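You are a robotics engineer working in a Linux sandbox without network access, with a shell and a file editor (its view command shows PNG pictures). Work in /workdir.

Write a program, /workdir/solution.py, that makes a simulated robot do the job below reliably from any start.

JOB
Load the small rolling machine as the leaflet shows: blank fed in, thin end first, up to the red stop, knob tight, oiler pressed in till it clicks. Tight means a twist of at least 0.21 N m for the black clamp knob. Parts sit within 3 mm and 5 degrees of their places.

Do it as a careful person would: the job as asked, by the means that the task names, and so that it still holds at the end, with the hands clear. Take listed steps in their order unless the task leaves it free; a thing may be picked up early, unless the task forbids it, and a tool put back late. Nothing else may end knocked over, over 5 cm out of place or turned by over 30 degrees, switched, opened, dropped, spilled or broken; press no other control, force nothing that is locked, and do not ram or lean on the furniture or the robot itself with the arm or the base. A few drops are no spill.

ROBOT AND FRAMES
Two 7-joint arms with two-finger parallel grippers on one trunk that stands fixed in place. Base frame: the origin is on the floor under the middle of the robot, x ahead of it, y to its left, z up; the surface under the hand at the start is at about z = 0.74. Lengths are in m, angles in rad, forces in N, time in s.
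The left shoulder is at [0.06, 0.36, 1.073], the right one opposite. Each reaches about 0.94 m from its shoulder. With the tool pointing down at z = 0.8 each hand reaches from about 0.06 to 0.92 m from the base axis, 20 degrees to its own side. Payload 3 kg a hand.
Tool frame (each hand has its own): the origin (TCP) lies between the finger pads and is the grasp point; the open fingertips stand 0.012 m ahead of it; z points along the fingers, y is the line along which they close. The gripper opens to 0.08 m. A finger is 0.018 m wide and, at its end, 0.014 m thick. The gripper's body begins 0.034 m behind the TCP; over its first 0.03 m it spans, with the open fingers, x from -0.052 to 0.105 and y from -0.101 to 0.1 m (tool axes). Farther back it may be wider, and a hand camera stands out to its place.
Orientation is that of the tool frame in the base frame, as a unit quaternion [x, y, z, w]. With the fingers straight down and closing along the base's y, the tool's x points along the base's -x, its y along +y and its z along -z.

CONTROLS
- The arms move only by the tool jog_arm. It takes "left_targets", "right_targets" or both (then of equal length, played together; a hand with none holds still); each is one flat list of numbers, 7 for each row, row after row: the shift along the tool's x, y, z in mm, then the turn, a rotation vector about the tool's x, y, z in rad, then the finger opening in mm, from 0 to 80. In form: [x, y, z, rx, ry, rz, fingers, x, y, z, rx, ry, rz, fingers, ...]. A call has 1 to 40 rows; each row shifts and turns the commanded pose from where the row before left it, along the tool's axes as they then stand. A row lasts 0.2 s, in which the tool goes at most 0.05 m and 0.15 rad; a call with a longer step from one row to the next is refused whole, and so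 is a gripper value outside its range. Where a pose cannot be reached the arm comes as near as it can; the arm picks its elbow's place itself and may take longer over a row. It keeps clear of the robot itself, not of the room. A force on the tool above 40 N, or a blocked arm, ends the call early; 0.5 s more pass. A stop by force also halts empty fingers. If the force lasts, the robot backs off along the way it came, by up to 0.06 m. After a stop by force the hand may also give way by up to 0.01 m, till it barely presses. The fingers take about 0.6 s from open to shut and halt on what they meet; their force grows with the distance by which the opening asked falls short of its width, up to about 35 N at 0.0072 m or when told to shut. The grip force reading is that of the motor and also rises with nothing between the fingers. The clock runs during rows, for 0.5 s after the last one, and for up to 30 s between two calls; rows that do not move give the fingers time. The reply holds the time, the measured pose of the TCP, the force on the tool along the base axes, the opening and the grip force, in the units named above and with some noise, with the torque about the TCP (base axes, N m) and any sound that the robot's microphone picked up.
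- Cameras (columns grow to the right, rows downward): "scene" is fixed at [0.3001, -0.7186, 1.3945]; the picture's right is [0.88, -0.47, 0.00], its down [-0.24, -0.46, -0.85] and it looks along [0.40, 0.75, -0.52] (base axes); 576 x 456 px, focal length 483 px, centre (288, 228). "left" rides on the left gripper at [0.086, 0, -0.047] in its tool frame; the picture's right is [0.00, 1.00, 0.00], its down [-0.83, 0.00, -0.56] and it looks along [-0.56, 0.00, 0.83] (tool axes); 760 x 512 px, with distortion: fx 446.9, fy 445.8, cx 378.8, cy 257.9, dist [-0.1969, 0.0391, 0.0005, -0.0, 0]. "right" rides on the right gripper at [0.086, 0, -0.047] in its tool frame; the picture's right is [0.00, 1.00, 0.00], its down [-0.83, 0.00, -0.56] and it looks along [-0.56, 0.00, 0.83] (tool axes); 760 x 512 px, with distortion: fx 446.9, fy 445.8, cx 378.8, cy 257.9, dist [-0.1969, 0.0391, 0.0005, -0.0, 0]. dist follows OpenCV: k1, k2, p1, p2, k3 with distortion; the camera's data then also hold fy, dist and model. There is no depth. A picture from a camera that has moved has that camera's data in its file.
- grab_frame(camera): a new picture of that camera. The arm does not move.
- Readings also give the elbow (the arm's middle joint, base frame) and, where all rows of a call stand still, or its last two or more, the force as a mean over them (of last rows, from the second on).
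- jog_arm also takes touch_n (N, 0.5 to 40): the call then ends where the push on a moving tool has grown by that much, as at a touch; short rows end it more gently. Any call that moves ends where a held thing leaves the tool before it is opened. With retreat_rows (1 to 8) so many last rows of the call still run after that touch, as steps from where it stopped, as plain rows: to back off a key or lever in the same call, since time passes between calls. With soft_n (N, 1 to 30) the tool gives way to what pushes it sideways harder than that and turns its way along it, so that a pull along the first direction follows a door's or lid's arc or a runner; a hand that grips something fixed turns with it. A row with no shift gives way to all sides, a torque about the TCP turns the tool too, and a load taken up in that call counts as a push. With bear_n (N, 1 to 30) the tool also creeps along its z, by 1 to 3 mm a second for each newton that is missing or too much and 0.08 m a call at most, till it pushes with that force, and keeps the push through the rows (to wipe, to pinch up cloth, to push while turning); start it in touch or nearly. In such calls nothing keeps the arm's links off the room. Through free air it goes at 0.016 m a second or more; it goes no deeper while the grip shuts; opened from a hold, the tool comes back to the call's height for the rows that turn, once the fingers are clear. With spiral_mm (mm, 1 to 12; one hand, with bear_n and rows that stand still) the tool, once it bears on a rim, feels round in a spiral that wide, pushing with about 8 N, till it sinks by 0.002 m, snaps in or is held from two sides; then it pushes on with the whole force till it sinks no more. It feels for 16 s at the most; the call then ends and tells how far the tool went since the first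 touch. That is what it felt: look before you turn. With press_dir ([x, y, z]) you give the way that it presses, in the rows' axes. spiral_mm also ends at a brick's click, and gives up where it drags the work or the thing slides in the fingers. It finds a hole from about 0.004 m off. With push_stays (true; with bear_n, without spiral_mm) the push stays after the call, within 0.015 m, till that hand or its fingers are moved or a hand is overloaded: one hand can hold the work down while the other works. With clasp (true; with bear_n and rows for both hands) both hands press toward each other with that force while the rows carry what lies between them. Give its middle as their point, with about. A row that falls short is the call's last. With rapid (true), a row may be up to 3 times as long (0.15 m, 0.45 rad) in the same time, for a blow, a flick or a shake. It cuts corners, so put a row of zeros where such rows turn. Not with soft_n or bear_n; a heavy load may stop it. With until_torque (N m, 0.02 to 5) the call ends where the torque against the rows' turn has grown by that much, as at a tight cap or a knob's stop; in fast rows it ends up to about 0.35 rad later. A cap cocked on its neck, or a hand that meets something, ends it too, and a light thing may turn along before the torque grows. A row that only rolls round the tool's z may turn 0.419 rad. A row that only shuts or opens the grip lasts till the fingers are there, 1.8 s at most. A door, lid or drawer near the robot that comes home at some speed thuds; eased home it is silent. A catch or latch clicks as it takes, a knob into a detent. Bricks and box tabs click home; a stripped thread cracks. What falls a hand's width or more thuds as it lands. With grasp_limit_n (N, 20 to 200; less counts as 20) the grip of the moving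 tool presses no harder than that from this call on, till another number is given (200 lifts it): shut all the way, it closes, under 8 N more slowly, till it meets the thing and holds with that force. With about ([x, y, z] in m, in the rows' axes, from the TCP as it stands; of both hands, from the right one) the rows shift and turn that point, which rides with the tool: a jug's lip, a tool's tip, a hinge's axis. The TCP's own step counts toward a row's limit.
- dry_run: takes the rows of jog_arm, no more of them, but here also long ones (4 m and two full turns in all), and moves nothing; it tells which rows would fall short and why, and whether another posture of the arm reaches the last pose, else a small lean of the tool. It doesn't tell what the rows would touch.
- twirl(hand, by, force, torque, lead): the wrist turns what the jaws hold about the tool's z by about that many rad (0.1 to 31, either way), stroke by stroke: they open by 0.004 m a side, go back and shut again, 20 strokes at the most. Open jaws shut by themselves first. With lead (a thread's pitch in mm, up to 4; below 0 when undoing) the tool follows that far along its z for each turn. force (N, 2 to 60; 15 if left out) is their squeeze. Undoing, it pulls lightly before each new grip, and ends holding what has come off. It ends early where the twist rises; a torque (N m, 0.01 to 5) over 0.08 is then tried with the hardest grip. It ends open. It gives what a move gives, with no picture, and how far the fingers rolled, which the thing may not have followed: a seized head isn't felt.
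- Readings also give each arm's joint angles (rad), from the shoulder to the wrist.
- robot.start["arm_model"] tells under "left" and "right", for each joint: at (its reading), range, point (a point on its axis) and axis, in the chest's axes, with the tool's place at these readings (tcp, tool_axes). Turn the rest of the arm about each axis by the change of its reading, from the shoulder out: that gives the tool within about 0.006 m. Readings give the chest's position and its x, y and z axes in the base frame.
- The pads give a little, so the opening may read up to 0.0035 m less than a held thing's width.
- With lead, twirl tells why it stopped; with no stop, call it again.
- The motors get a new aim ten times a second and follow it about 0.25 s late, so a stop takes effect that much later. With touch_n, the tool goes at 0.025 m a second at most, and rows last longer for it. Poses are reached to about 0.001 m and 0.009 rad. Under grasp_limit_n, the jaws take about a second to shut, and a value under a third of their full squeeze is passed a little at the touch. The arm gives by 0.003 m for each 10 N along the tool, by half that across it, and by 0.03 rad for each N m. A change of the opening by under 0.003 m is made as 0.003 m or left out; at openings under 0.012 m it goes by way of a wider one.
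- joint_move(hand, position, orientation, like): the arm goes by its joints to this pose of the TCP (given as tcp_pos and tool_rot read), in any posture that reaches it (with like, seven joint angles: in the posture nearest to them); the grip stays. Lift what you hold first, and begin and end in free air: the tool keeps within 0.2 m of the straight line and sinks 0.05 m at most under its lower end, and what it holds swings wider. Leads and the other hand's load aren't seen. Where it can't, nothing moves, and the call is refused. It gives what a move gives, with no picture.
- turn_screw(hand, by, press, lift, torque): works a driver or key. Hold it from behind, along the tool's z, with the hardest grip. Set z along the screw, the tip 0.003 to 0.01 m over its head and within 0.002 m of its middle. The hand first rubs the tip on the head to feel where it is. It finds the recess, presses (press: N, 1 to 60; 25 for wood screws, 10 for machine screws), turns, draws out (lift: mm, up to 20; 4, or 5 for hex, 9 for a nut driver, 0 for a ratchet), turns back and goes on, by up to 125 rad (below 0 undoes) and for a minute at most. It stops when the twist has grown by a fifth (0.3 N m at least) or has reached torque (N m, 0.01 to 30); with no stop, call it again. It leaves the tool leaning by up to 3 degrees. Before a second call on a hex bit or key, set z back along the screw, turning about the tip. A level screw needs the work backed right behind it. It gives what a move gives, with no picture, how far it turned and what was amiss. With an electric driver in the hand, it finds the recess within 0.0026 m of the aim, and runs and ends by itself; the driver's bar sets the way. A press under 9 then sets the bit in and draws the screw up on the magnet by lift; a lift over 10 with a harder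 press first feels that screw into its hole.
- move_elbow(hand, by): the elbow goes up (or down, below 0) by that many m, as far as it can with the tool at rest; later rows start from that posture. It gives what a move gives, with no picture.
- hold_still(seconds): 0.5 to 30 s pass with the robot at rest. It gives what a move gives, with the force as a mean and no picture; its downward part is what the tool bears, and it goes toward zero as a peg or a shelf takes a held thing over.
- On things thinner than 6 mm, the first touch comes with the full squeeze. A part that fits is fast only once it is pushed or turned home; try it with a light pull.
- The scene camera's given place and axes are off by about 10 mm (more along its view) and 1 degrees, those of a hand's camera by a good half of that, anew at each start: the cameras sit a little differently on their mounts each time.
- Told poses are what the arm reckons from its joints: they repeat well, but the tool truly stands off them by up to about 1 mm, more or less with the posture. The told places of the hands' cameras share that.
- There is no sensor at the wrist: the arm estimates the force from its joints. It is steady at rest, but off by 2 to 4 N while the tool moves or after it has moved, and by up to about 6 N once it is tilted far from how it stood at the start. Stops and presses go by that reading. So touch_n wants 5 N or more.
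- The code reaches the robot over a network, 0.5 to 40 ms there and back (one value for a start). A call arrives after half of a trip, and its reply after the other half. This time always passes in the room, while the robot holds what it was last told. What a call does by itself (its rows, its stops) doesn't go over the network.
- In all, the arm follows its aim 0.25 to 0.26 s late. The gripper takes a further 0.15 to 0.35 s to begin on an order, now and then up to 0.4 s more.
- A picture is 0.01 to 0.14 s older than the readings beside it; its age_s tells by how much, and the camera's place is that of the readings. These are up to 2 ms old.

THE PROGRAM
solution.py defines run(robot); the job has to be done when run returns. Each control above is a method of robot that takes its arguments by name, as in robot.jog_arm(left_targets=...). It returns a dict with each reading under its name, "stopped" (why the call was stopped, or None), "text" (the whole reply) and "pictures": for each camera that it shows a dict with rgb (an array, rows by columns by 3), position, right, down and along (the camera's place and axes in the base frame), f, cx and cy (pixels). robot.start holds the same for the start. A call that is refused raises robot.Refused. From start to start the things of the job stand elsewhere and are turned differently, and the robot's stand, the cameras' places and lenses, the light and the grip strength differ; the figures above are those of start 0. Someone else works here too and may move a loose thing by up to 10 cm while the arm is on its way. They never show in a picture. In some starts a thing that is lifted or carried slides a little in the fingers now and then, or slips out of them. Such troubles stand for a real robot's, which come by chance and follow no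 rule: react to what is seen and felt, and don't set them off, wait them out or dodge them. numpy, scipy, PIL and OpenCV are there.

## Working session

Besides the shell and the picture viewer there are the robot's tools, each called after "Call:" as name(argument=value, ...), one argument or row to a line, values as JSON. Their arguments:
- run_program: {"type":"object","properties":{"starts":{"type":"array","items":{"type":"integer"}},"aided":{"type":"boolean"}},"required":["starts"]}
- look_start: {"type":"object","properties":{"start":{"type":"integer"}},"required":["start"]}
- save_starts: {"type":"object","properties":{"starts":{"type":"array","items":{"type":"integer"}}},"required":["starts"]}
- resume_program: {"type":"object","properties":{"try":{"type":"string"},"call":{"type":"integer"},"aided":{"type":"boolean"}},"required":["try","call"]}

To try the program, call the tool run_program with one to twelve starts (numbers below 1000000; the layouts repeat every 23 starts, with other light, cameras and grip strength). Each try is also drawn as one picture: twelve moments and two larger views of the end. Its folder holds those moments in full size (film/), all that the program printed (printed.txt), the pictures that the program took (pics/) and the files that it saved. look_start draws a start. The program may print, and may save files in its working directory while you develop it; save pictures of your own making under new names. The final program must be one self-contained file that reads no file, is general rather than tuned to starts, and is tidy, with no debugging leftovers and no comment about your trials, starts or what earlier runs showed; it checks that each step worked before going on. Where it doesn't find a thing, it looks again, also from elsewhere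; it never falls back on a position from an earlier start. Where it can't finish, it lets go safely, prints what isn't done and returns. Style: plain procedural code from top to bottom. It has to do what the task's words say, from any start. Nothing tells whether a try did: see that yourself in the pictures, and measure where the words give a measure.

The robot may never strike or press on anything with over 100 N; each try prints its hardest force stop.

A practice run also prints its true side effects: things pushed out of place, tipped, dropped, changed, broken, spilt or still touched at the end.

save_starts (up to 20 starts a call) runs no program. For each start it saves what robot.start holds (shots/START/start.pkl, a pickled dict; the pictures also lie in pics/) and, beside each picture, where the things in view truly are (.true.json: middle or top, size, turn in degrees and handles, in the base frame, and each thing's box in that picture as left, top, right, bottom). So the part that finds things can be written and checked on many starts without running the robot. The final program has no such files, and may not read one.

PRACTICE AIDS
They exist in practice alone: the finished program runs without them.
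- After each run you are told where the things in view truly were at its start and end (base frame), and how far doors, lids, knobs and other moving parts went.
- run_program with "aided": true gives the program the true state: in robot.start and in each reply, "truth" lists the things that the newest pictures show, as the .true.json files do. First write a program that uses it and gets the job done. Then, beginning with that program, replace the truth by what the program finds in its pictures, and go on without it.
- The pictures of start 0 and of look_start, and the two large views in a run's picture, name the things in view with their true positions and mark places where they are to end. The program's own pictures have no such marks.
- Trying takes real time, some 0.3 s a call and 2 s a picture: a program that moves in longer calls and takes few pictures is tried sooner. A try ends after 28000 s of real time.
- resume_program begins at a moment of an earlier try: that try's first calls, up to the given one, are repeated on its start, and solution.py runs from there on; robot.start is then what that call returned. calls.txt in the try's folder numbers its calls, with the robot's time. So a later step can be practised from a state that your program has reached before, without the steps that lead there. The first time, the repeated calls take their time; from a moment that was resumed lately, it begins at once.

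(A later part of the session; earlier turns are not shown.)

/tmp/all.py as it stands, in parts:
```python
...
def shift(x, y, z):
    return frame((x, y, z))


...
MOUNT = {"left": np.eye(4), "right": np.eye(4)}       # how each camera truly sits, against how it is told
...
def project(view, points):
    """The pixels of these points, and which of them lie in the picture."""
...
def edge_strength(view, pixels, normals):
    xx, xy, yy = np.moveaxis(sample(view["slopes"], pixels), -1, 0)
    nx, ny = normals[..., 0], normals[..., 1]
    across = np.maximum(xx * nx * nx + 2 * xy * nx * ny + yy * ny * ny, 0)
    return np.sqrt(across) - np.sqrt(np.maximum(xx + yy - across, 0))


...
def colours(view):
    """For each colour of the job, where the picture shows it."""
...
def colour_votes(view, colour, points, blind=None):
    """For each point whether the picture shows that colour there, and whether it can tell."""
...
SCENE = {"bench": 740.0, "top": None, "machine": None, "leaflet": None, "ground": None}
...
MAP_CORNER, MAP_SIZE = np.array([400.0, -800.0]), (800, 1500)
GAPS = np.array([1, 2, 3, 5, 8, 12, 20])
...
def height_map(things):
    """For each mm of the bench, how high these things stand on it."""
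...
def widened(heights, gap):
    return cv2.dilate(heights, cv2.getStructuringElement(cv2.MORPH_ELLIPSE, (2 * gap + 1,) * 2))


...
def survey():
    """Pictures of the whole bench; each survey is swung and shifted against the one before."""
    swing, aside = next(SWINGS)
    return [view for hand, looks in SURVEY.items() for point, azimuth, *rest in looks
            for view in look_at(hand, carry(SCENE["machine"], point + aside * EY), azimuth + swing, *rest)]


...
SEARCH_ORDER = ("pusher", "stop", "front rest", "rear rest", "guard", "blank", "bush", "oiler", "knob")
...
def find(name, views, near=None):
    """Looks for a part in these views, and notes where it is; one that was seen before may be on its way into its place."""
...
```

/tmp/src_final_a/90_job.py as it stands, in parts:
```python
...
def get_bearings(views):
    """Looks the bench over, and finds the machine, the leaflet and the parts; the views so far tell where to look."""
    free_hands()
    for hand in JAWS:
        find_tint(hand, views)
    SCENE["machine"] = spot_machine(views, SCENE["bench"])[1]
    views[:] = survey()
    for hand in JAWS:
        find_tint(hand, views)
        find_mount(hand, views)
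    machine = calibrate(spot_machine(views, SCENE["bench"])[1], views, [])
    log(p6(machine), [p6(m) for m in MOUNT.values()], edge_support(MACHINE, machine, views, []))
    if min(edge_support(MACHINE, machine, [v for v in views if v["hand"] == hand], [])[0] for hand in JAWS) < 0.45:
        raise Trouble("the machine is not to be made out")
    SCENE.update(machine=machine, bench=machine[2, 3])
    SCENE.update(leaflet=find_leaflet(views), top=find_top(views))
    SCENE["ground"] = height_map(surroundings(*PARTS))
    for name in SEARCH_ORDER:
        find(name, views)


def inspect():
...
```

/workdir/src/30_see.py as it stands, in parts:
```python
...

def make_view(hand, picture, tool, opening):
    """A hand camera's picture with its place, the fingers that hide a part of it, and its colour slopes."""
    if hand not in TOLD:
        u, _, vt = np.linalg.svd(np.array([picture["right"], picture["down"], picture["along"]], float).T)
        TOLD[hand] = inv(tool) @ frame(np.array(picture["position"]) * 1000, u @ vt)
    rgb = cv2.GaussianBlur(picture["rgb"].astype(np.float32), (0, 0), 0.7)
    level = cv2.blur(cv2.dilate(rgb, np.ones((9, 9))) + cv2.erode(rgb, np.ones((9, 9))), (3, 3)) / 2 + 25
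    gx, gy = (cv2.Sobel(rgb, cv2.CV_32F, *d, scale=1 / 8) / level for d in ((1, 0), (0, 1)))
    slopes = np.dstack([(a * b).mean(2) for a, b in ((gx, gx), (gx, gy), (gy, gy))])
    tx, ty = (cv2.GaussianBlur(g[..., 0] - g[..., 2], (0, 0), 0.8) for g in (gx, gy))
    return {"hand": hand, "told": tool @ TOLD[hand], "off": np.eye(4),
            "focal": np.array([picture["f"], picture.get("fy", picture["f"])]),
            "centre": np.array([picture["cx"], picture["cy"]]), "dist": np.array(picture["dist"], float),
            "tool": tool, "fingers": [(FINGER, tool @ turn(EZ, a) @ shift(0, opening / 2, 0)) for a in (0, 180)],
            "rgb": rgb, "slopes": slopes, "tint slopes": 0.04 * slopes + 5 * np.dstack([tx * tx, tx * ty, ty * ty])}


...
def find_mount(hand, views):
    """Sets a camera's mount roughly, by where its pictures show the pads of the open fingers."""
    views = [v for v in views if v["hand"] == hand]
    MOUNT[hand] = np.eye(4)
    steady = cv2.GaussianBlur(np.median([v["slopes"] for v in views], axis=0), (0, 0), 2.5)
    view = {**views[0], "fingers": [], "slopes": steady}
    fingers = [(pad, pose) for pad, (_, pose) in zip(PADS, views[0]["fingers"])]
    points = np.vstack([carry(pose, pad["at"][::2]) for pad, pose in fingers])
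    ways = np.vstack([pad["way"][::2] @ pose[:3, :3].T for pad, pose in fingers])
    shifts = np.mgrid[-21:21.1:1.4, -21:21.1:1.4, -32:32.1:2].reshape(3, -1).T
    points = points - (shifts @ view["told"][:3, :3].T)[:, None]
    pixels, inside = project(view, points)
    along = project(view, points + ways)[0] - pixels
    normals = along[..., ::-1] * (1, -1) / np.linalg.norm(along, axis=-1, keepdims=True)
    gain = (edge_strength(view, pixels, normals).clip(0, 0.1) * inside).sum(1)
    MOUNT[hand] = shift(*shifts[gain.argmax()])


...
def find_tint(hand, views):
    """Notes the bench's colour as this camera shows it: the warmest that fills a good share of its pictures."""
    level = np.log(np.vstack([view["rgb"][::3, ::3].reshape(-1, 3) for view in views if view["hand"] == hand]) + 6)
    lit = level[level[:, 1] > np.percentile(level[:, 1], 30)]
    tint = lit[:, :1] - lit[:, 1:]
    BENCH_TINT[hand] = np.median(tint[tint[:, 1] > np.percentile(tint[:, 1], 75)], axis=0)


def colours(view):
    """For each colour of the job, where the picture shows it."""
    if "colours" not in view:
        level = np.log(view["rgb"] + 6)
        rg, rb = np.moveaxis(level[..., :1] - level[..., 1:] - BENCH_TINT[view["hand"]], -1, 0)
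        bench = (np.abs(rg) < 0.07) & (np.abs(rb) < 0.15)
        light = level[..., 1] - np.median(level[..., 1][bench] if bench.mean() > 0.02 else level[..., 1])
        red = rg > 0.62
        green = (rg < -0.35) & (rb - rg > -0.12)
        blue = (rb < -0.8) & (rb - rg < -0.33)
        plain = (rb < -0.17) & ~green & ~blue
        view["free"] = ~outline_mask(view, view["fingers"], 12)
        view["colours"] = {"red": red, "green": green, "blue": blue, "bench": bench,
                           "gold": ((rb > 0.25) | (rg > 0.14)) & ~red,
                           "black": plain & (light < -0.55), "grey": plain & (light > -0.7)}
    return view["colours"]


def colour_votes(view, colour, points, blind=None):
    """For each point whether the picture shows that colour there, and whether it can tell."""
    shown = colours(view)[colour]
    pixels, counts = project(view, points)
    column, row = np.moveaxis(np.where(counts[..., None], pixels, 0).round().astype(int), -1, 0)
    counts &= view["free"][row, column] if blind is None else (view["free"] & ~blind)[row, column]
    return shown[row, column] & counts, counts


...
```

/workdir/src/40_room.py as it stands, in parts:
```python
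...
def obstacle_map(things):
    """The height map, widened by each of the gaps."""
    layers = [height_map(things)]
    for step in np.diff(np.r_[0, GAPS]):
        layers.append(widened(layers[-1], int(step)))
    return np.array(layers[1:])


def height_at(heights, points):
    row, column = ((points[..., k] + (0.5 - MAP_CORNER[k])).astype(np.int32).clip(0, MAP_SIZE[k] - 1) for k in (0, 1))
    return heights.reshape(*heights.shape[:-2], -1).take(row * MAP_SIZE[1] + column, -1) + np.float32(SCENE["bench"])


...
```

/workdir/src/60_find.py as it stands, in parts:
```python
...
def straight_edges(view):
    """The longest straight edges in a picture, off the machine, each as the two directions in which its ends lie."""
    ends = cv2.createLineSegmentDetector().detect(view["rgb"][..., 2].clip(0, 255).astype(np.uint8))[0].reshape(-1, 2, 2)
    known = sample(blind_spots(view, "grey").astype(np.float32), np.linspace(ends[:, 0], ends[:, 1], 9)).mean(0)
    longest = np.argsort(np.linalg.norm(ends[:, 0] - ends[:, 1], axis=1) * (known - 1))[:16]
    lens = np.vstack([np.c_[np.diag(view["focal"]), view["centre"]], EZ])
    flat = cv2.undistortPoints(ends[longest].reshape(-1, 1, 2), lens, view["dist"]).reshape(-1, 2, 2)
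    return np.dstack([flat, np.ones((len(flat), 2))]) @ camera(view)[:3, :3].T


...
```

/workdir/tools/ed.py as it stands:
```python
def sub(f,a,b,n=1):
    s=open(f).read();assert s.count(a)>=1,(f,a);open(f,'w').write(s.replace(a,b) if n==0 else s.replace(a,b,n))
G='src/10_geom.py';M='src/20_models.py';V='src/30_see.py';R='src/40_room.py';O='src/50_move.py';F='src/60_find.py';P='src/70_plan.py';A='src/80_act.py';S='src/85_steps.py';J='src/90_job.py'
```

```bash
cd /workdir; python - <<'E'
exec(open('tools/ed.py').read())
sub(V,'''def make_view(hand''','''def smoothed(rgb):
    return cv2.GaussianBlur(rgb.astype(np.float32), (0, 0), 0.7)


def make_view(hand''')
sub(V,'''rgb = cv2.GaussianBlur(picture["rgb"].astype(np.float32), (0, 0), 0.7)''','''rgb = smoothed(picture["rgb"])''')
sub(V,'''            "rgb": rgb, "slopes": slopes, "tint slopes": 0.04''','''            "rgb": picture["rgb"], "slopes": slopes, "tint slopes": 0.04''')
sub(V,'''    level = np.log(np.vstack([view["rgb"][::3, ::3].reshape(-1, 3) for view in views if view["hand"] == hand]) + 6)
''','''    level = np.log(np.vstack([smoothed(v["rgb"])[::3, ::3].reshape(-1, 3) for v in views if v["hand"] == hand]) + 6)
''')
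sub(V,'''level = np.log(view["rgb"] + 6)''','''level = np.log(smoothed(view["rgb"]) + 6)''')
sub(F,'''detect(view["rgb"][..., 2].clip(0, 255).astype(np.uint8))''','''detect(smoothed(view["rgb"])[..., 2].astype(np.uint8))''')
sub(V,'''    shown = colours(view)[colour]
    pixels, counts = project(view, points)
''','''    if points.ndim > 3:               # layer by layer, to spare memory
        return np.stack([colour_votes(view, colour, layer, blind) for layer in points], 1)
    shown = colours(view)[colour]
    pixels, counts = project(view, points)
''')
sub(V,'''    shifts = np.mgrid[-21:21.1:1.4, -21:21.1:1.4, -32:32.1:2].reshape(3, -1).T
    points = points - (shifts @ view["told"][:3, :3].T)[:, None]
    pixels, inside = project(view, points)
    along = project(view, points + ways)[0] - pixels
    normals = along[..., ::-1] * (1, -1) / np.linalg.norm(along, axis=-1, keepdims=True)
    gain = (edge_strength(view, pixels, normals).clip(0, 0.1) * inside).sum(1)
    MOUNT[hand] = shift(*shifts[gain.argmax()])
''','''    shifts, gains = np.mgrid[-21:21.1:1.4, -21:21.1:1.4, -32:32.1:2].reshape(3, -1).T, []
    for some in np.array_split(shifts, 30):
        moved = points - (some @ view["told"][:3, :3].T)[:, None]
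        pixels, inside = project(view, moved)
        along = project(view, moved + ways)[0] - pixels
        normals = along[..., ::-1] * (1, -1) / np.linalg.norm(along, axis=-1, keepdims=True)
        gains.extend((edge_strength(view, pixels, normals).clip(0, 0.1) * inside).sum(1))
    MOUNT[hand] = shift(*shifts[np.argmax(gains)])
''')
sub(V,'''    steady = cv2.GaussianBlur(np.median([v["slopes"] for v in views], axis=0), (0, 0), 2.5)
    view = {**views[0], "fingers": [], "slopes": steady}
''','''    steady = np.dstack([np.median([v["slopes"][..., k] for v in views], axis=0) for k in range(3)])
    view = {**views[0], "fingers": [], "slopes": cv2.GaussianBlur(steady, (0, 0), 2.5)}
''')
sub(R,'''    layers = [height_map(things)]
    for step in np.diff(np.r_[0, GAPS]):
        layers.append(widened(layers[-1], int(step)))
    return np.array(layers[1:])
''','''    heights, layers = height_map(things), np.empty((len(GAPS), *MAP_SIZE), np.float16)
    for k, step in enumerate(np.diff(np.r_[0, GAPS])):
        layers[k] = heights = widened(heights, int(step))
    return layers
''')
sub(R,'''    return heights.reshape(*heights.shape[:-2], -1).take(row * MAP_SIZE[1] + column, -1) + np.float32(SCENE["bench"])
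''','''    found = heights.reshape(*heights.shape[:-2], -1).take(row * MAP_SIZE[1] + column, -1)
    return np.add(found, SCENE["bench"], dtype=np.float32)
''')
sub(J,'''    for name in SEARCH_ORDER:
        find(name, views)
''','''    for name in SEARCH_ORDER:
        find(name, views)
    views.clear()
''')
sub(J,'''    views[:] = survey()
''','''    views.clear()
    views += survey()
''')
E
sed -n '/^def get_bearings/,/^def inspect/p' src/90_job.py; python -c "import numpy;print(numpy.__version__)"
```

```text
def get_bearings(views):
    """Looks the bench over, and finds the machine, the leaflet and the parts; the views so far tell where to look."""
    free_hands()
    for hand in JAWS:
        find_tint(hand, views)
    SCENE["machine"] = spot_machine(views, SCENE["bench"])[1]
    views.clear()
    views += survey()
    for hand in JAWS:
        find_tint(hand, views)
        find_mount(hand, views)
    machine = calibrate(spot_machine(views, SCENE["bench"])[1], views, [])
    log(p6(machine), [p6(m) for m in MOUNT.values()], edge_support(MACHINE, machine, views, []))
    if min(edge_support(MACHINE, machine, [v for v in views if v["hand"] == hand], [])[0] for hand in JAWS) < 0.45:
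        raise Trouble("the machine is not to be made out")
    SCENE.update(machine=machine, bench=machine[2, 3])
    SCENE.update(leaflet=find_leaflet(views), top=find_top(views))
    SCENE["ground"] = height_map(surroundings(*PARTS))
    for name in SEARCH_ORDER:
        find(name, views)
    views.clear()


def inspect():
2.3.5
```

```bash
cd /workdir && grep -n '"rgb"' solution.py; sed -n 2470,2560p solution.py
```

```text
355:    rgb = smoothed(picture["rgb"])
364:            "rgb": picture["rgb"], "slopes": slopes, "tint slopes": 0.04 * slopes + 5 * np.dstack([tx * tx, tx * ty, ty * ty])}
381:    inside = (local[..., 2] > 20) & (pixels > 4).all(-1) & (pixels < np.array(view["rgb"].shape[1::-1]) - 5).all(-1)
557:    mask = np.zeros(view["rgb"].shape[:2], np.uint8)
572:    level = np.log(np.vstack([smoothed(v["rgb"])[::3, ::3].reshape(-1, 3) for v in views if v["hand"] == hand]) + 6)
581:        level = np.log(smoothed(view["rgb"]) + 6)
1228:    ends = cv2.createLineSegmentDetector().detect(smoothed(view["rgb"])[..., 2].astype(np.uint8))[0].reshape(-1, 2, 2)
            FUMBLES[mover] = 0
            finish(plan)
    raise Trouble(f"the {name} has not got to its place")


def free_hands():
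    """After a trouble: puts down what is still held, and lifts both hands clear."""
    for hand in JAWS:
        if hand in HELD:
            if feel(hand, hover(hand, tool_pose(hand)), 14, 4):
                let_go(hand, width(hand) + 12)
            else:
                put_back(hand)
        elif miss(tool_pose(hand), hover(hand, tool_pose(hand)))[0] > 31 or JAWS[hand] < width(hand) - 4:
            if JAWS[hand] < width(hand) - 4:
                set_jaws(hand, width(hand) + 12)
            try:
                rise(hand)
            except OutOfReach:
                unwind(hand)


def get_bearings(views):
    """Looks the bench over, and finds the machine, the leaflet and the parts; the views so far tell where to look."""
    free_hands()
    for hand in JAWS:
        find_tint(hand, views)
    SCENE["machine"] = spot_machine(views, SCENE["bench"])[1]
    views[:] = survey()
    for hand in JAWS:
        find_tint(hand, views)
        find_mount(hand, views)
    machine = calibrate(spot_machine(views, SCENE["bench"])[1], views, [])
    if min(edge_support(MACHINE, machine, [v for v in views if v["hand"] == hand], [])[0] for hand in JAWS) < 0.45:
        raise Trouble("the machine is not to be made out")
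    SCENE.update(machine=machine, bench=machine[2, 3])
    SCENE.update(leaflet=find_leaflet(views), top=find_top(views))
    SCENE["ground"] = height_map(surroundings(*PARTS))
    for name in SEARCH_ORDER:
        find(name, views)
    views.clear()


def inspect():
    """Looks the loaded machine over; a part that is not in its place counts as not done."""
    views = views_round(carry(SCENE["machine"], (0, -200, 60))) + views_round(carry(SCENE["machine"], (0, 0, 80)))
    for name in PLACES:
        fit = best_fit(kind(name), [PARTS[name]], views, surroundings(name))
        PARTS[name] = fit["pose"]
        if fit["merit"] < 0.2 or not in_place(name):
            lose(name)


def attempt(what, step, *arguments):
    """Runs a step, and tells whether it went without trouble."""
    try:
        step(*arguments)
    except Trouble as trouble:
        print(f"{what}: {trouble}")
        return False
    return True


def load_machine():
    """Works through the leaflet, trying each step again after a trouble, and looks the result over."""
    tries = dict.fromkeys(PLACES, 0)
    while len(DONE) < len(PLACES):
        name = next_step()
        tries[name] += 1
        if tries[name] > TRIES:
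            return
        if attempt(name, work_on, name):
            DONE.append(name)
        if len(DONE) == len(PLACES):
            attempt("last look", inspect)


def withdraw():
    free_hands()
    for hand in JAWS:
        park(hand)


def run(robot):
    views = connect(robot)
    if any(attempt("first look", get_bearings, views) for _ in range(3)):
        load_machine()
    if not any(attempt("withdrawing", withdraw) for _ in range(3)):
        print("The hands could not be drawn clear.")
    left = [name for name in PLACES if name not in DONE]
    print(f"Not done: {', '.join(left)}." if left else "The machine is loaded.")
```

Call:
run_program(
  starts=[133,134,135,136,137,138,139,140,141,142],
)

```text
start 133: the program ran to its end; ended at 908 s after 485 calls; force stops 0; side effects: none; picture: runs/070_start133/film.png
truly, at the start (base frame, m): green vee rest middle [0.669, -0.044, 0.769], turned -91.0 degrees; green vee rest middle [0.652, -0.15, 0.769], turned 43.0 degrees; red depth stop middle [0.613, 0.153, 0.796], turned -55.0 degrees; bronze guide bush middle [0.646, 0.036, 0.756], turned -30.0 degrees; short steel blank middle [0.735, -0.12, 0.766], turned -90.0 degrees; blue pusher block middle [0.659, -0.322, 0.774], turned -150.0 degrees; clear die guard middle [0.855, -0.26, 0.803], turned 96.0 degrees; black clamp knob middle [0.609, -0.063, 0.752], turned -78.0 degrees; brass drip oiler middle [0.578, 0.101, 0.752], turned 167.0 degrees
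truly, at the end (base frame, m): green vee rest middle [0.835, -0.097, 0.785], turned -90.0 degrees; green vee rest middle [0.835, -0.001, 0.785], turned 90.0 degrees; red depth stop middle [0.835, 0.188, 0.812], turned -90.0 degrees; bronze guide bush middle [0.835, 0.087, 0.81], turned -90.0 degrees; short steel blank middle [0.835, 0.028, 0.81], turned -90.0 degrees; blue pusher block middle [0.846, -0.15, 0.79], turned -90.0 degrees; clear die guard middle [0.836, 0.145, 0.819], turned -90.0 degrees; black clamp knob middle [0.858, -0.158, 0.836], turned -151.0 degrees; brass drip oiler middle [0.835, 0.093, 0.864], turned -169.0 degrees
pusher: the pusher is no longer where it was
The machine is loaded.

start 134: the program ran to its end; ended at 792 s after 417 calls; force stops 0; side effects: none; picture: runs/070_start134/film.png
truly, at the start (base frame, m): green vee rest middle [0.635, 0.068, 0.769], turned 45.0 degrees; green vee rest middle [0.568, 0.226, 0.769], turned 120.0 degrees; red depth stop middle [0.745, 0.351, 0.796], turned -66.0 degrees; bronze guide bush middle [0.565, 0.288, 0.756], turned 3.0 degrees; short steel blank middle [0.685, -0.12, 0.766], turned -90.0 degrees; blue pusher block middle [0.621, -0.227, 0.774], turned 148.0 degrees; clear die guard middle [0.794, -0.202, 0.803], turned -51.0 degrees; black clamp knob middle [0.585, -0.12, 0.752], turned -36.0 degrees; brass drip oiler middle [0.64, 0.329, 0.752], turned -43.0 degrees
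truly, at the end (base frame, m): green vee rest middle [0.785, -0.097, 0.785], turned 90.0 degrees; green vee rest middle [0.785, -0.001, 0.785], turned 90.0 degrees; red depth stop middle [0.785, 0.189, 0.812], turned 90.0 degrees; bronze guide bush middle [0.785, 0.087, 0.81], turned -90.0 degrees; short steel blank middle [0.785, 0.028, 0.81], turned -90.0 degrees; blue pusher block middle [0.796, -0.15, 0.79], turned -90.0 degrees; clear die guard middle [0.784, 0.145, 0.819], turned -90.0 degrees; black clamp knob middle [0.808, -0.158, 0.836], turned -26.0 degrees; brass drip oiler middle [0.785, 0.093, 0.864], turned -140.0 degrees
The machine is loaded.

start 135: the program ran to its end; ended at 1721 s after 694 calls; force stops 0; side effects: none; picture: runs/070_start135/film.png
truly, at the start (base frame, m): green vee rest middle [0.637, -0.063, 0.769], turned -145.0 degrees; green vee rest middle [0.669, -0.437, 0.769], turned 145.0 degrees; red depth stop middle [0.699, 0.212, 0.796], turned -80.0 degrees; bronze guide bush middle [0.622, 0.165, 0.756], turned -136.0 degrees; short steel blank middle [0.735, -0.22, 0.766], turned -90.0 degrees; blue pusher block middle [0.675, -0.254, 0.774], turned -133.0 degrees; clear die guard middle [0.856, -0.302, 0.803], turned 65.0 degrees; black clamp knob middle [0.621, -0.352, 0.752], turned -111.0 degrees; brass drip oiler middle [0.601, 0.039, 0.752], turned 92.0 degrees
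truly, at the end (base frame, m): green vee rest middle [0.835, -0.102, 0.785], turned -91.0 degrees; green vee rest middle [0.835, -0.198, 0.785], turned 90.0 degrees; red depth stop middle [0.835, 0.088, 0.812], turned -90.0 degrees; short steel blank middle [0.735, -0.22, 0.766], turned -90.0 degrees; blue pusher block middle [0.675, -0.254, 0.774], turned -133.0 degrees; clear die guard middle [0.856, -0.302, 0.803], turned 65.0 degrees; black clamp knob middle [0.621, -0.352, 0.752], turned -111.0 degrees; brass drip oiler middle [0.601, 0.039, 0.752], turned 92.0 degrees
bush: the bush has slipped out of the fingers
bush: the bush is not to be seen
bush: the bush is not to be seen
bush: the bush is not to be seen
bush: the bush is not to be seen
bush: the bush is not to be seen
bush: the bush is not to be seen
bush: the bush is not to be seen
bush: the bush is not to be seen
bush: the bush is not to be seen
bush: the bush is not to be seen
bush: the bush is not to be seen
bush: the bush is not to be seen
bush: the bush is not to be seen
bush: the bush is not to be seen
Not done: bush, blank, pusher, knob, oiler, guard.

start 136: the program ran to its end; ended at 1102 s after 541 calls; force stops 0; side effects: none; picture: runs/070_start136/film.png
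truly, at the start (base frame, m): green vee rest middle [0.616, 0.111, 0.769], turned -156.0 degrees; green vee rest middle [0.672, -0.314, 0.769], turned 83.0 degrees; red depth stop middle [0.6, 0.211, 0.796], turned -88.0 degrees; bronze guide bush middle [0.681, 0.302, 0.756], turned 134.0 degrees; short steel blank middle [0.735, -0.17, 0.766], turned -90.0 degrees; blue pusher block middle [0.659, -0.169, 0.774], turned -45.0 degrees; clear die guard middle [0.788, -0.422, 0.803], turned 74.0 degrees; black clamp knob middle [0.782, -0.224, 0.752], turned 78.0 degrees; brass drip oiler middle [0.725, 0.088, 0.752], turned 0.0 degrees
truly, at the end (base frame, m): green vee rest middle [0.835, -0.147, 0.785], turned 90.0 degrees; green vee rest middle [0.835, -0.051, 0.785], turned 90.0 degrees; red depth stop middle [0.835, 0.139, 0.812], turned -90.0 degrees; bronze guide bush middle [0.835, 0.037, 0.81], turned -90.0 degrees; short steel blank middle [0.835, -0.021, 0.81], turned -90.0 degrees; blue pusher block middle [0.846, -0.2, 0.79], turned -89.0 degrees; clear die guard middle [0.835, 0.095, 0.819], turned 90.0 degrees; black clamp knob middle [0.858, -0.208, 0.836], turned 150.0 degrees; brass drip oiler middle [0.835, 0.043, 0.864], turned -26.0 degrees
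blank: the blank has slid too far in the fingers
oiler: the oiler is no longer where it was
The machine is loaded.

start 137: the program ran to its end; ended at 903 s after 455 calls; force stops 0; side effects: none; picture: runs/070_start137/film.png
truly, at the start (base frame, m): green vee rest middle [0.588, 0.013, 0.769], turned -162.0 degrees; green vee rest middle [0.637, 0.077, 0.769], turned -63.0 degrees; red depth stop middle [0.621, 0.275, 0.796], turned -83.0 degrees; bronze guide bush middle [0.547, 0.186, 0.756], turned -79.0 degrees; short steel blank middle [0.56, -0.203, 0.747], turned 92.0 degrees; blue pusher block middle [0.878, -0.188, 0.774], turned 22.0 degrees; clear die guard middle [0.84, -0.386, 0.803], turned -131.0 degrees; black clamp knob middle [0.63, -0.113, 0.752], turned 155.0 degrees; brass drip oiler middle [0.54, 0.093, 0.752], turned -14.0 degrees
truly, at the end (base frame, m): green vee rest middle [0.785, -0.098, 0.785], turned 90.0 degrees; green vee rest middle [0.785, -0.002, 0.785], turned -90.0 degrees; red depth stop middle [0.785, 0.188, 0.812], turned 0.0 degrees; bronze guide bush middle [0.785, 0.087, 0.81], turned -90.0 degrees; short steel blank middle [0.785, 0.028, 0.81], turned -90.0 degrees; blue pusher block middle [0.796, -0.15, 0.79], turned -90.0 degrees; clear die guard middle [0.785, 0.144, 0.819], turned -90.0 degrees; black clamp knob middle [0.808, -0.158, 0.836], turned -124.0 degrees; brass drip oiler middle [0.785, 0.093, 0.864], turned -120.0 degrees
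front rest: the front rest has slipped out of the fingers
bush: the bush has slipped out of the fingers
The machine is loaded.

start 138: the program ran to its end; ended at 881 s after 457 calls; force stops 0; side effects: none; picture: runs/070_start138/film.png
truly, at the start (base frame, m): green vee rest middle [0.545, 0.207, 0.769], turned -159.0 degrees; green vee rest middle [0.64, -0.056, 0.769], turned -49.0 degrees; red depth stop middle [0.641, 0.34, 0.796], turned -84.0 degrees; bronze guide bush middle [0.678, 0.431, 0.756], turned 61.0 degrees; short steel blank middle [0.685, -0.07, 0.766], turned -90.0 degrees; blue pusher block middle [0.56, -0.096, 0.774], turned -103.0 degrees; clear die guard middle [0.786, -0.327, 0.803], turned -129.0 degrees; black clamp knob middle [0.617, -0.226, 0.752], turned -140.0 degrees; brass drip oiler middle [0.574, 0.325, 0.752], turned -116.0 degrees
truly, at the end (base frame, m): green vee rest middle [0.785, 0.049, 0.785], turned -90.0 degrees; green vee rest middle [0.785, -0.047, 0.785], turned 90.0 degrees; red depth stop middle [0.785, 0.239, 0.812], turned 1.0 degrees; bronze guide bush middle [0.785, 0.137, 0.81], turned -90.0 degrees; short steel blank middle [0.785, 0.079, 0.81], turned -90.0 degrees; blue pusher block middle [0.796, -0.1, 0.79], turned -90.0 degrees; clear die guard middle [0.785, 0.194, 0.819], turned -90.0 degrees; black clamp knob middle [0.808, -0.108, 0.836], turned -52.0 degrees; brass drip oiler middle [0.785, 0.143, 0.864], turned -130.0 degrees
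oiler: the oiler has slipped out of the fingers
The machine is loaded.

start 139: the program ran to its end; ended at 840 s after 452 calls; force stops 0; side effects: none; picture: runs/070_start139/film.png
truly, at the start (base frame, m): green vee rest middle [0.665, -0.221, 0.769], turned 178.0 degrees; green vee rest middle [0.593, -0.16, 0.769], turned 134.0 degrees; red depth stop middle [0.603, 0.07, 0.796], turned -114.0 degrees; bronze guide bush middle [0.657, -0.014, 0.756], turned -107.0 degrees; short steel blank middle [0.735, -0.22, 0.766], turned -90.0 degrees; blue pusher block middle [0.681, -0.108, 0.774], turned 93.0 degrees; clear die guard middle [0.804, -0.496, 0.803], turned 45.0 degrees; black clamp knob middle [0.777, -0.2, 0.752], turned 34.0 degrees; brass drip oiler middle [0.704, 0.035, 0.756], turned -32.0 degrees
truly, at the end (base frame, m): green vee rest middle [0.835, -0.102, 0.785], turned -90.0 degrees; green vee rest middle [0.835, -0.198, 0.785], turned 90.0 degrees; red depth stop middle [0.835, 0.088, 0.812], turned -90.0 degrees; bronze guide bush middle [0.835, -0.013, 0.81], turned -90.0 degrees; short steel blank middle [0.835, -0.072, 0.81], turned -90.0 degrees; blue pusher block middle [0.846, -0.25, 0.79], turned -90.0 degrees; clear die guard middle [0.835, 0.044, 0.819], turned 90.0 degrees; black clamp knob middle [0.858, -0.258, 0.836], turned 91.0 degrees; brass drip oiler middle [0.835, -0.007, 0.864], turned 120.0 degrees
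oiler: the oiler is no longer where it was
The machine is loaded.

start 140: the program ran to its end; ended at 854 s after 456 calls; force stops 0; side effects: none; picture: runs/070_start140/film.png
truly, at the start (base frame, m): green vee rest middle [0.61, 0.149, 0.769], turned -47.0 degrees; green vee rest middle [0.642, 0.072, 0.769], turned 26.0 degrees; red depth stop middle [0.621, 0.384, 0.796], turned -75.0 degrees; bronze guide bush middle [0.581, 0.234, 0.756], turned -99.0 degrees; short steel blank middle [0.685, -0.02, 0.766], turned -90.0 degrees; blue pusher block middle [0.597, -0.025, 0.774], turned 55.0 degrees; clear die guard middle [0.834, -0.305, 0.803], turned -6.0 degrees; black clamp knob middle [0.547, 0.102, 0.752], turned -96.0 degrees; brass drip oiler middle [0.556, 0.311, 0.752], turned -109.0 degrees
truly, at the end (base frame, m): green vee rest middle [0.785, 0.099, 0.785], turned -90.0 degrees; green vee rest middle [0.785, 0.003, 0.785], turned 90.0 degrees; red depth stop middle [0.785, 0.288, 0.812], turned 0.0 degrees; bronze guide bush middle [0.785, 0.187, 0.81], turned -90.0 degrees; short steel blank middle [0.785, 0.128, 0.81], turned -90.0 degrees; blue pusher block middle [0.796, -0.05, 0.79], turned -90.0 degrees; clear die guard middle [0.785, 0.244, 0.819], turned 90.0 degrees; black clamp knob middle [0.808, -0.058, 0.836], turned -151.0 degrees; brass drip oiler middle [0.785, 0.193, 0.864], turned -130.0 degrees
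blank: the blank sticks
The machine is loaded.

start 141: the program ran to its end; ended at 782 s after 423 calls; force stops 0; side effects: none; picture: runs/070_start141/film.png
truly, at the start (base frame, m): green vee rest middle [0.727, -0.443, 0.769], turned 23.0 degrees; green vee rest middle [0.884, -0.43, 0.769], turned 110.0 degrees; red depth stop middle [0.753, 0.047, 0.796], turned -83.0 degrees; bronze guide bush middle [0.611, -0.222, 0.756], turned -125.0 degrees; short steel blank middle [0.685, -0.42, 0.766], turned -90.0 degrees; blue pusher block middle [0.614, -0.383, 0.774], turned -176.0 degrees; clear die guard middle [0.804, -0.564, 0.803], turned -99.0 degrees; black clamp knob middle [0.663, -0.614, 0.752], turned -145.0 degrees; brass drip oiler middle [0.541, -0.233, 0.752], turned 0.0 degrees
truly, at the end (base frame, m): green vee rest middle [0.785, -0.301, 0.785], turned 90.0 degrees; green vee rest middle [0.785, -0.397, 0.785], turned 90.0 degrees; red depth stop middle [0.785, -0.112, 0.812], turned -91.0 degrees; bronze guide bush middle [0.785, -0.213, 0.81], turned -90.0 degrees; short steel blank middle [0.785, -0.272, 0.81], turned -90.0 degrees; blue pusher block middle [0.796, -0.45, 0.79], turned -90.0 degrees; clear die guard middle [0.785, -0.155, 0.819], turned -90.0 degrees; black clamp knob middle [0.808, -0.458, 0.836], turned -34.0 degrees; brass drip oiler middle [0.785, -0.207, 0.864], turned 160.0 degrees
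The machine is loaded.

start 142: the program ran to its end; ended at 1506 s after 634 calls; force stops 0; side effects: none; picture: runs/070_start142/film.png
truly, at the start (base frame, m): green vee rest middle [0.615, 0.012, 0.769], turned 96.0 degrees; green vee rest middle [0.682, -0.006, 0.769], turned -17.0 degrees; red depth stop middle [0.622, 0.295, 0.796], turned -88.0 degrees; bronze guide bush middle [0.603, 0.124, 0.756], turned -5.0 degrees; short steel blank middle [0.735, -0.07, 0.766], turned -90.0 degrees; blue pusher block middle [0.608, -0.194, 0.774], turned 151.0 degrees; clear die guard middle [0.826, -0.313, 0.803], turned -70.0 degrees; black clamp knob middle [0.601, -0.108, 0.752], turned -6.0 degrees; brass drip oiler middle [0.673, 0.124, 0.752], turned -47.0 degrees
truly, at the end (base frame, m): green vee rest middle [0.835, 0.049, 0.785], turned 90.0 degrees; green vee rest middle [0.835, -0.047, 0.785], turned 90.0 degrees; red depth stop middle [0.835, 0.24, 0.812], turned 90.0 degrees; bronze guide bush middle [0.835, 0.137, 0.81], turned -90.0 degrees; short steel blank middle [0.835, 0.08, 0.81], turned -90.0 degrees; blue pusher block middle [0.846, -0.1, 0.79], turned -90.0 degrees; clear die guard middle [0.826, -0.313, 0.803], turned -70.0 degrees; black clamp knob middle [0.858, -0.108, 0.836], turned -85.0 degrees; brass drip oiler middle [0.783, 0.098, 0.752], turned 179.0 degrees
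front rest: the front rest has slipped out of the fingers
blank: the blank is not yet home
blank: the blank is not yet home
blank: the blank is not yet home
oiler: the oiler has slipped out of the fingers
oiler: the oiler has slipped out of the fingers
oiler: the oiler has slipped out of the fingers
oiler: the oiler can neither be taken nor pushed
oiler: the oiler can neither be taken nor pushed
oiler: the oiler can neither be taken nor pushed
oiler: the oiler can neither be taken nor pushed
oiler: the oiler can neither be taken nor pushed
oiler: the oiler can neither be taken nor pushed
oiler: the oiler can neither be taken nor pushed
oiler: the oiler can neither be taken nor pushed
oiler: the oiler can neither be taken nor pushed
oiler: the oiler can neither be taken nor pushed
oiler: the oiler can neither be taken nor pushed
oiler: the oiler can neither be taken nor pushed
Not done: oiler, guard.
```

View /workdir/runs/070_start135/film.png

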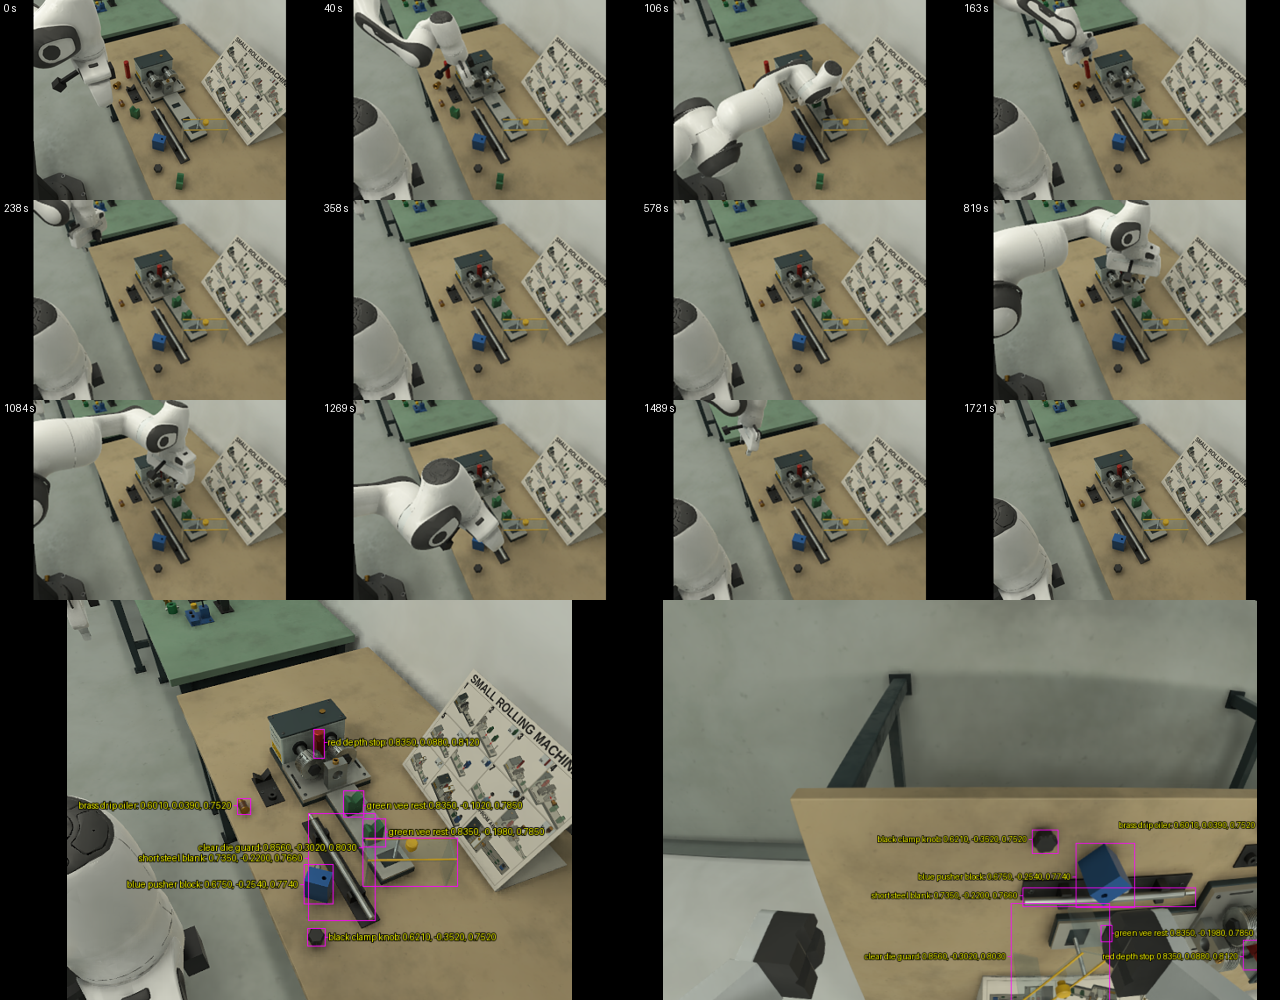

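View /workdir/runs/070_start142/film.png

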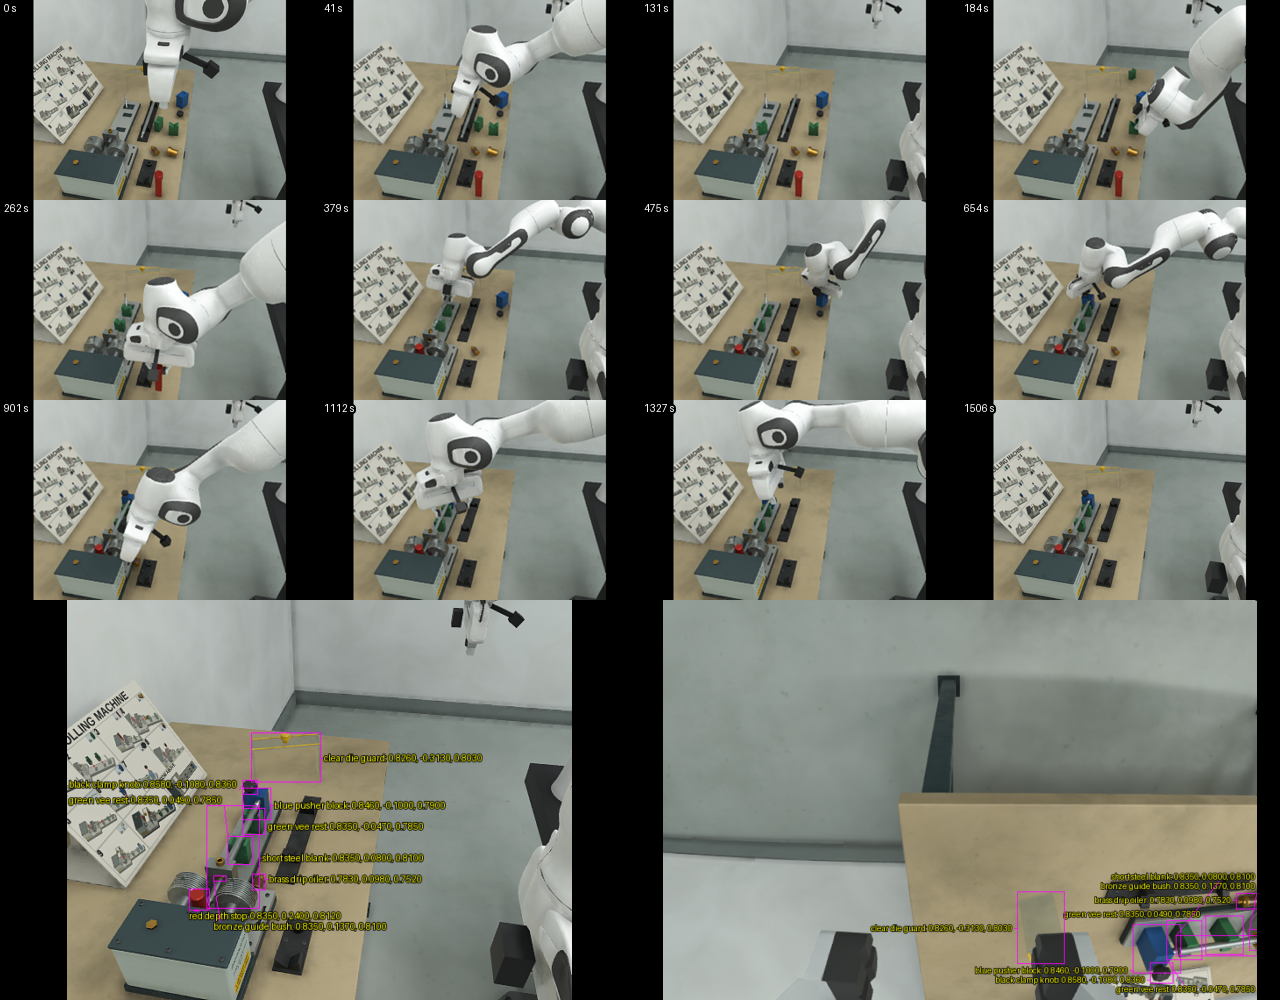

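```bash
cd /workdir; ls runs/070_start135 runs/070_start135/film; ls runs/070_start135/pics | wc -l; head -30 runs/070_start135/calls.txt; ls src; wc -l src/*; cat dev/hook_log.py dev/hook_r.py
```

```text
runs/070_start135:
calls.txt
film
film.png
pics
printed.txt
solution.py

runs/070_start135/film:
00_0s.png
01_40s.png
02_106s.png
03_163s.png
04_238s.png
05_358s.png
06_578s.png
07_819s.png
08_1084s.png
09_1269s.png
10_1489s.png
11_1721s.png
600
1 4.2 s jog_arm
2 7.3 s jog_arm
3 7.3 s grab_frame
4 10.7 s jog_arm
5 10.8 s grab_frame
6 14.4 s jog_arm
7 14.5 s grab_frame
8 17.1 s jog_arm
9 17.2 s grab_frame
10 19.8 s jog_arm
11 19.9 s grab_frame
12 23.9 s jog_arm
13 27.7 s jog_arm
14 27.7 s grab_frame
15 30.7 s jog_arm
16 30.7 s grab_frame
17 34.5 s jog_arm
18 34.5 s grab_frame
19 37.2 s jog_arm
20 37.3 s grab_frame
21 40.0 s jog_arm
22 40.0 s grab_frame
23 74.3 s jog_arm
24 79.0 s jog_arm
25 79.0 s grab_frame
26 81.2 s jog_arm
27 81.3 s grab_frame
28 82.5 s jog_arm
29 83.7 s jog_arm
30 84.7 s jog_arm
00_head.py
10_geom.py
20_models.py
30_see.py
40_room.py
50_move.py
60_find.py
70_plan.py
80_act.py
85_steps.py
90_job.py
    10 src/00_head.py
   204 src/10_geom.py
   125 src/20_models.py
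   303 src/30_see.py
   153 src/40_room.py
   212 src/50_move.py
   322 src/60_find.py
   242 src/70_plan.py
   553 src/80_act.py
   264 src/85_steps.py
   210 src/90_job.py
  2598 total


import pickle as _pk, time as _tm
np.set_printoptions(suppress=True, precision=2, linewidth=200)
_N = [0]
_make_view = make_view
def make_view(hand, picture, tool, opening):
    v = _make_view(hand, picture, tool, opening)
    v["n"] = _N[0]
    pic = dict(picture); pic["rgb"] = cv2.imencode(".png", np.asarray(picture["rgb"]))[1]
    _pk.dump(dict(hand=hand, picture=pic, tool=tool, opening=opening, TOLD=TOLD, MOUNT=MOUNT, SCENE={**SCENE, "ground": None}, PARTS=PARTS, HELD=HELD, BENCH_TINT=BENCH_TINT, JAWS=JAWS, SHOULDER=SHOULDER, LAST_SEEN=LAST_SEEN, AIM=AIM, DONE=DONE, t=LINK["reply"]["t"]), open("v%03d.pkl" % _N[0], "wb"))
    log("   [view %d %s]" % (_N[0], hand))
    _N[0] += 1
    return v


def log(*a):
    with open("log.txt", "a") as f:
        print("%6.1f #%d" % (LINK["reply"]["t"], len(_N) - 1), *a, file=f)


def p6(P):
    return np.r_[P[:3, 3], np.degrees(rotvec(P))]


_order = order
def order(control, **k):
    r = _order(control, **k)
    _N.append(0)
    with open("joints.txt", "a") as f:
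        print(len(_N) - 1, *r["left_joint angles"], *r["right_joint angles"], *r["left_tcp_pos"], *r["right_tcp_pos"], *r["left_elbow"], *r["right_elbow"], file=f)
    extra = [l for l in r["text"].split("\n") if not l.startswith(("t:", "left_", "right_", "chest", "left joints allow", "right joints allow", "stops so far"))]
    if extra: log("      ~", control, " | ".join(extra).replace("the force on the tool changed by as much as was asked; the commanded pose now lies on the row's line, as far along as the tool got", "TOUCH")[:400], [x for x in r if not x.startswith(("left_", "right_", "chest", "left joints", "right joints", "stopped in")) and x not in ("t", "text", "stopped", "pictures", "truth", "stops so far")])
    return r


_snap = snap
def snap(hand):
    r = LINK["robot"].grab_frame(camera=hand)
    _N.append(0)
    v = make_view(hand, r["pictures"][hand], tool_pose(hand), width(hand))
    if "truth" in r:
        T = r["truth"]
        _pk.dump(T, open("t%03d.pkl" % v["n"], "wb"))
    return v


def mark_(what):
    _pk.dump(dict(TOLD=TOLD, MOUNT=MOUNT, SCENE={**SCENE, "ground": None}, PARTS=PARTS, HELD=HELD, BENCH_TINT=BENCH_TINT, JAWS=JAWS, SHOULDER=SHOULDER, LAST_SEEN=LAST_SEEN, AIM=AIM, DONE=DONE), open("s%03d.pkl" % (len(_N) - 1), "wb"))
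    log("=====", what, "call", len(_N) - 1)


def restore(robot, f, call=0):
    d = _pk.load(open(f, "rb"))
    for k in ("TOLD", "MOUNT", "SCENE", "PARTS", "HELD", "BENCH_TINT", "JAWS", "SHOULDER", "AIM", "LAST_SEEN"):
        if k in d:
            globals()[k].clear(); globals()[k].update(d[k])
    DONE[:] = d.get("DONE", [])
    SCENE["ground"] = height_map(surroundings(*PARTS))
    LINK.update(robot=robot, reply=robot.start)
    if not AIM:
        AIM.update({h: tool_pose(h) for h in JAWS})
    if not SHOULDER:
        SHOULDER.update(left=np.array([60, 360, 1073.]), right=np.array([60, -360, 1073.]))
    for h in HELD: JAWS[h] = 0.0
    _N.extend([0] * call)


def glob_(run, f):
    import glob
    return glob.glob("/workdir/runs/%s*/%s" % (run, f))[0]


def run(robot):
    run_, call, *last = open("/workdir/dev/resume.txt").read().split(None, 2)
    restore(robot, glob_(run_, "s%03d.pkl" % int(call)), int(call))
    global mark_
    mark0 = mark_
    def mark_(what):
        mark0(what)
        if last and what == last[0].strip():
            raise KeyboardInterrupt
    try:
        load_machine()
    except KeyboardInterrupt:
        print("reached", last)
```

```bash
cd /workdir && cat runs/070_start135/printed.txt | head -5; awk '$2>195 && $2<330' runs/070_start135/calls.txt | tr '\n' ';'; echo; ls runs/070_start135/pics | grep png | sed -n 25,70p | tr '\n' ' '; cat runs/070_start135/pics/$(ls runs/070_start135/pics | grep json | sed -n 40p)
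```

```text
bush: the bush has slipped out of the fingers
bush: the bush is not to be seen
bush: the bush is not to be seen
bush: the bush is not to be seen
bush: the bush is not to be seen
106 201.2 s jog_arm;107 205.9 s jog_arm;108 206.0 s grab_frame;109 208.6 s jog_arm;110 208.6 s grab_frame;111 210.3 s jog_arm;112 211.6 s jog_arm;113 212.5 s jog_arm;114 214.0 s jog_arm;115 214.1 s grab_frame;116 215.4 s jog_arm;117 217.2 s jog_arm;118 219.1 s jog_arm;119 224.3 s jog_arm;120 228.1 s jog_arm;121 228.1 s grab_frame;122 231.5 s jog_arm;123 231.5 s grab_frame;124 234.7 s jog_arm;125 234.8 s grab_frame;126 238.2 s jog_arm;127 238.2 s grab_frame;128 257.5 s jog_arm;129 261.7 s jog_arm;130 261.7 s grab_frame;131 265.4 s jog_arm;132 265.5 s grab_frame;133 269.2 s jog_arm;134 269.2 s grab_frame;135 272.2 s jog_arm;136 272.2 s grab_frame;137 275.0 s jog_arm;138 275.1 s grab_frame;139 279.5 s jog_arm;140 283.3 s jog_arm;141 283.3 s grab_frame;142 286.3 s jog_arm;143 286.3 s grab_frame;144 290.1 s jog_arm;145 290.2 s grab_frame;146 293.2 s jog_arm;147 293.3 s grab_frame;148 296.2 s jog_arm;149 296.2 s grab_frame;150 309.7 s jog_arm;151 309.7 s grab_frame;152 312.6 s jog_arm;153 312.7 s grab_frame;154 315.8 s jog_arm;155 315.9 s grab_frame;156 319.3 s jog_arm;157 319.3 s grab_frame;
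078_right.png 081_right.png 085_right.png 089_right.png 094_right.png 099_left.png 105_left.png 108_left.png 110_left.png 115_left.png 120_left.png 124_left.png 129_right.png 131_right.png 137_right.png 144_left.png 146_left.png 148_left.png 151_left.png 155_right.png 157_right.png 159_right.png 162_right.png 164_right.png 167_left.png 169_left.png 172_left.png 174_left.png 176_left.png 179_left.png 181_left.png 183_left.png 185_left.png 189_right.png 191_right.png 193_right.png 195_right.png 197_right.png 201_left.png 203_left.png 205_left.png 207_left.png 209_left.png 212_left.png 214_left.png 216_left.png {"position": [0.5412, 0.1526, 1.0846], "right": [-0.0031, 1.0, -0.0036], "down": [0.9774, 0.0039, 0.2111], "along": [0.2111, -0.0028, -0.9774], "f": 446.9, "cx": 378.8, "cy": 257.9, "fy": 445.8, "dist": [-0.1969, 0.0391, 0.0005, -0.0, 0], "model": "radial", "age_s": 0.042}
```

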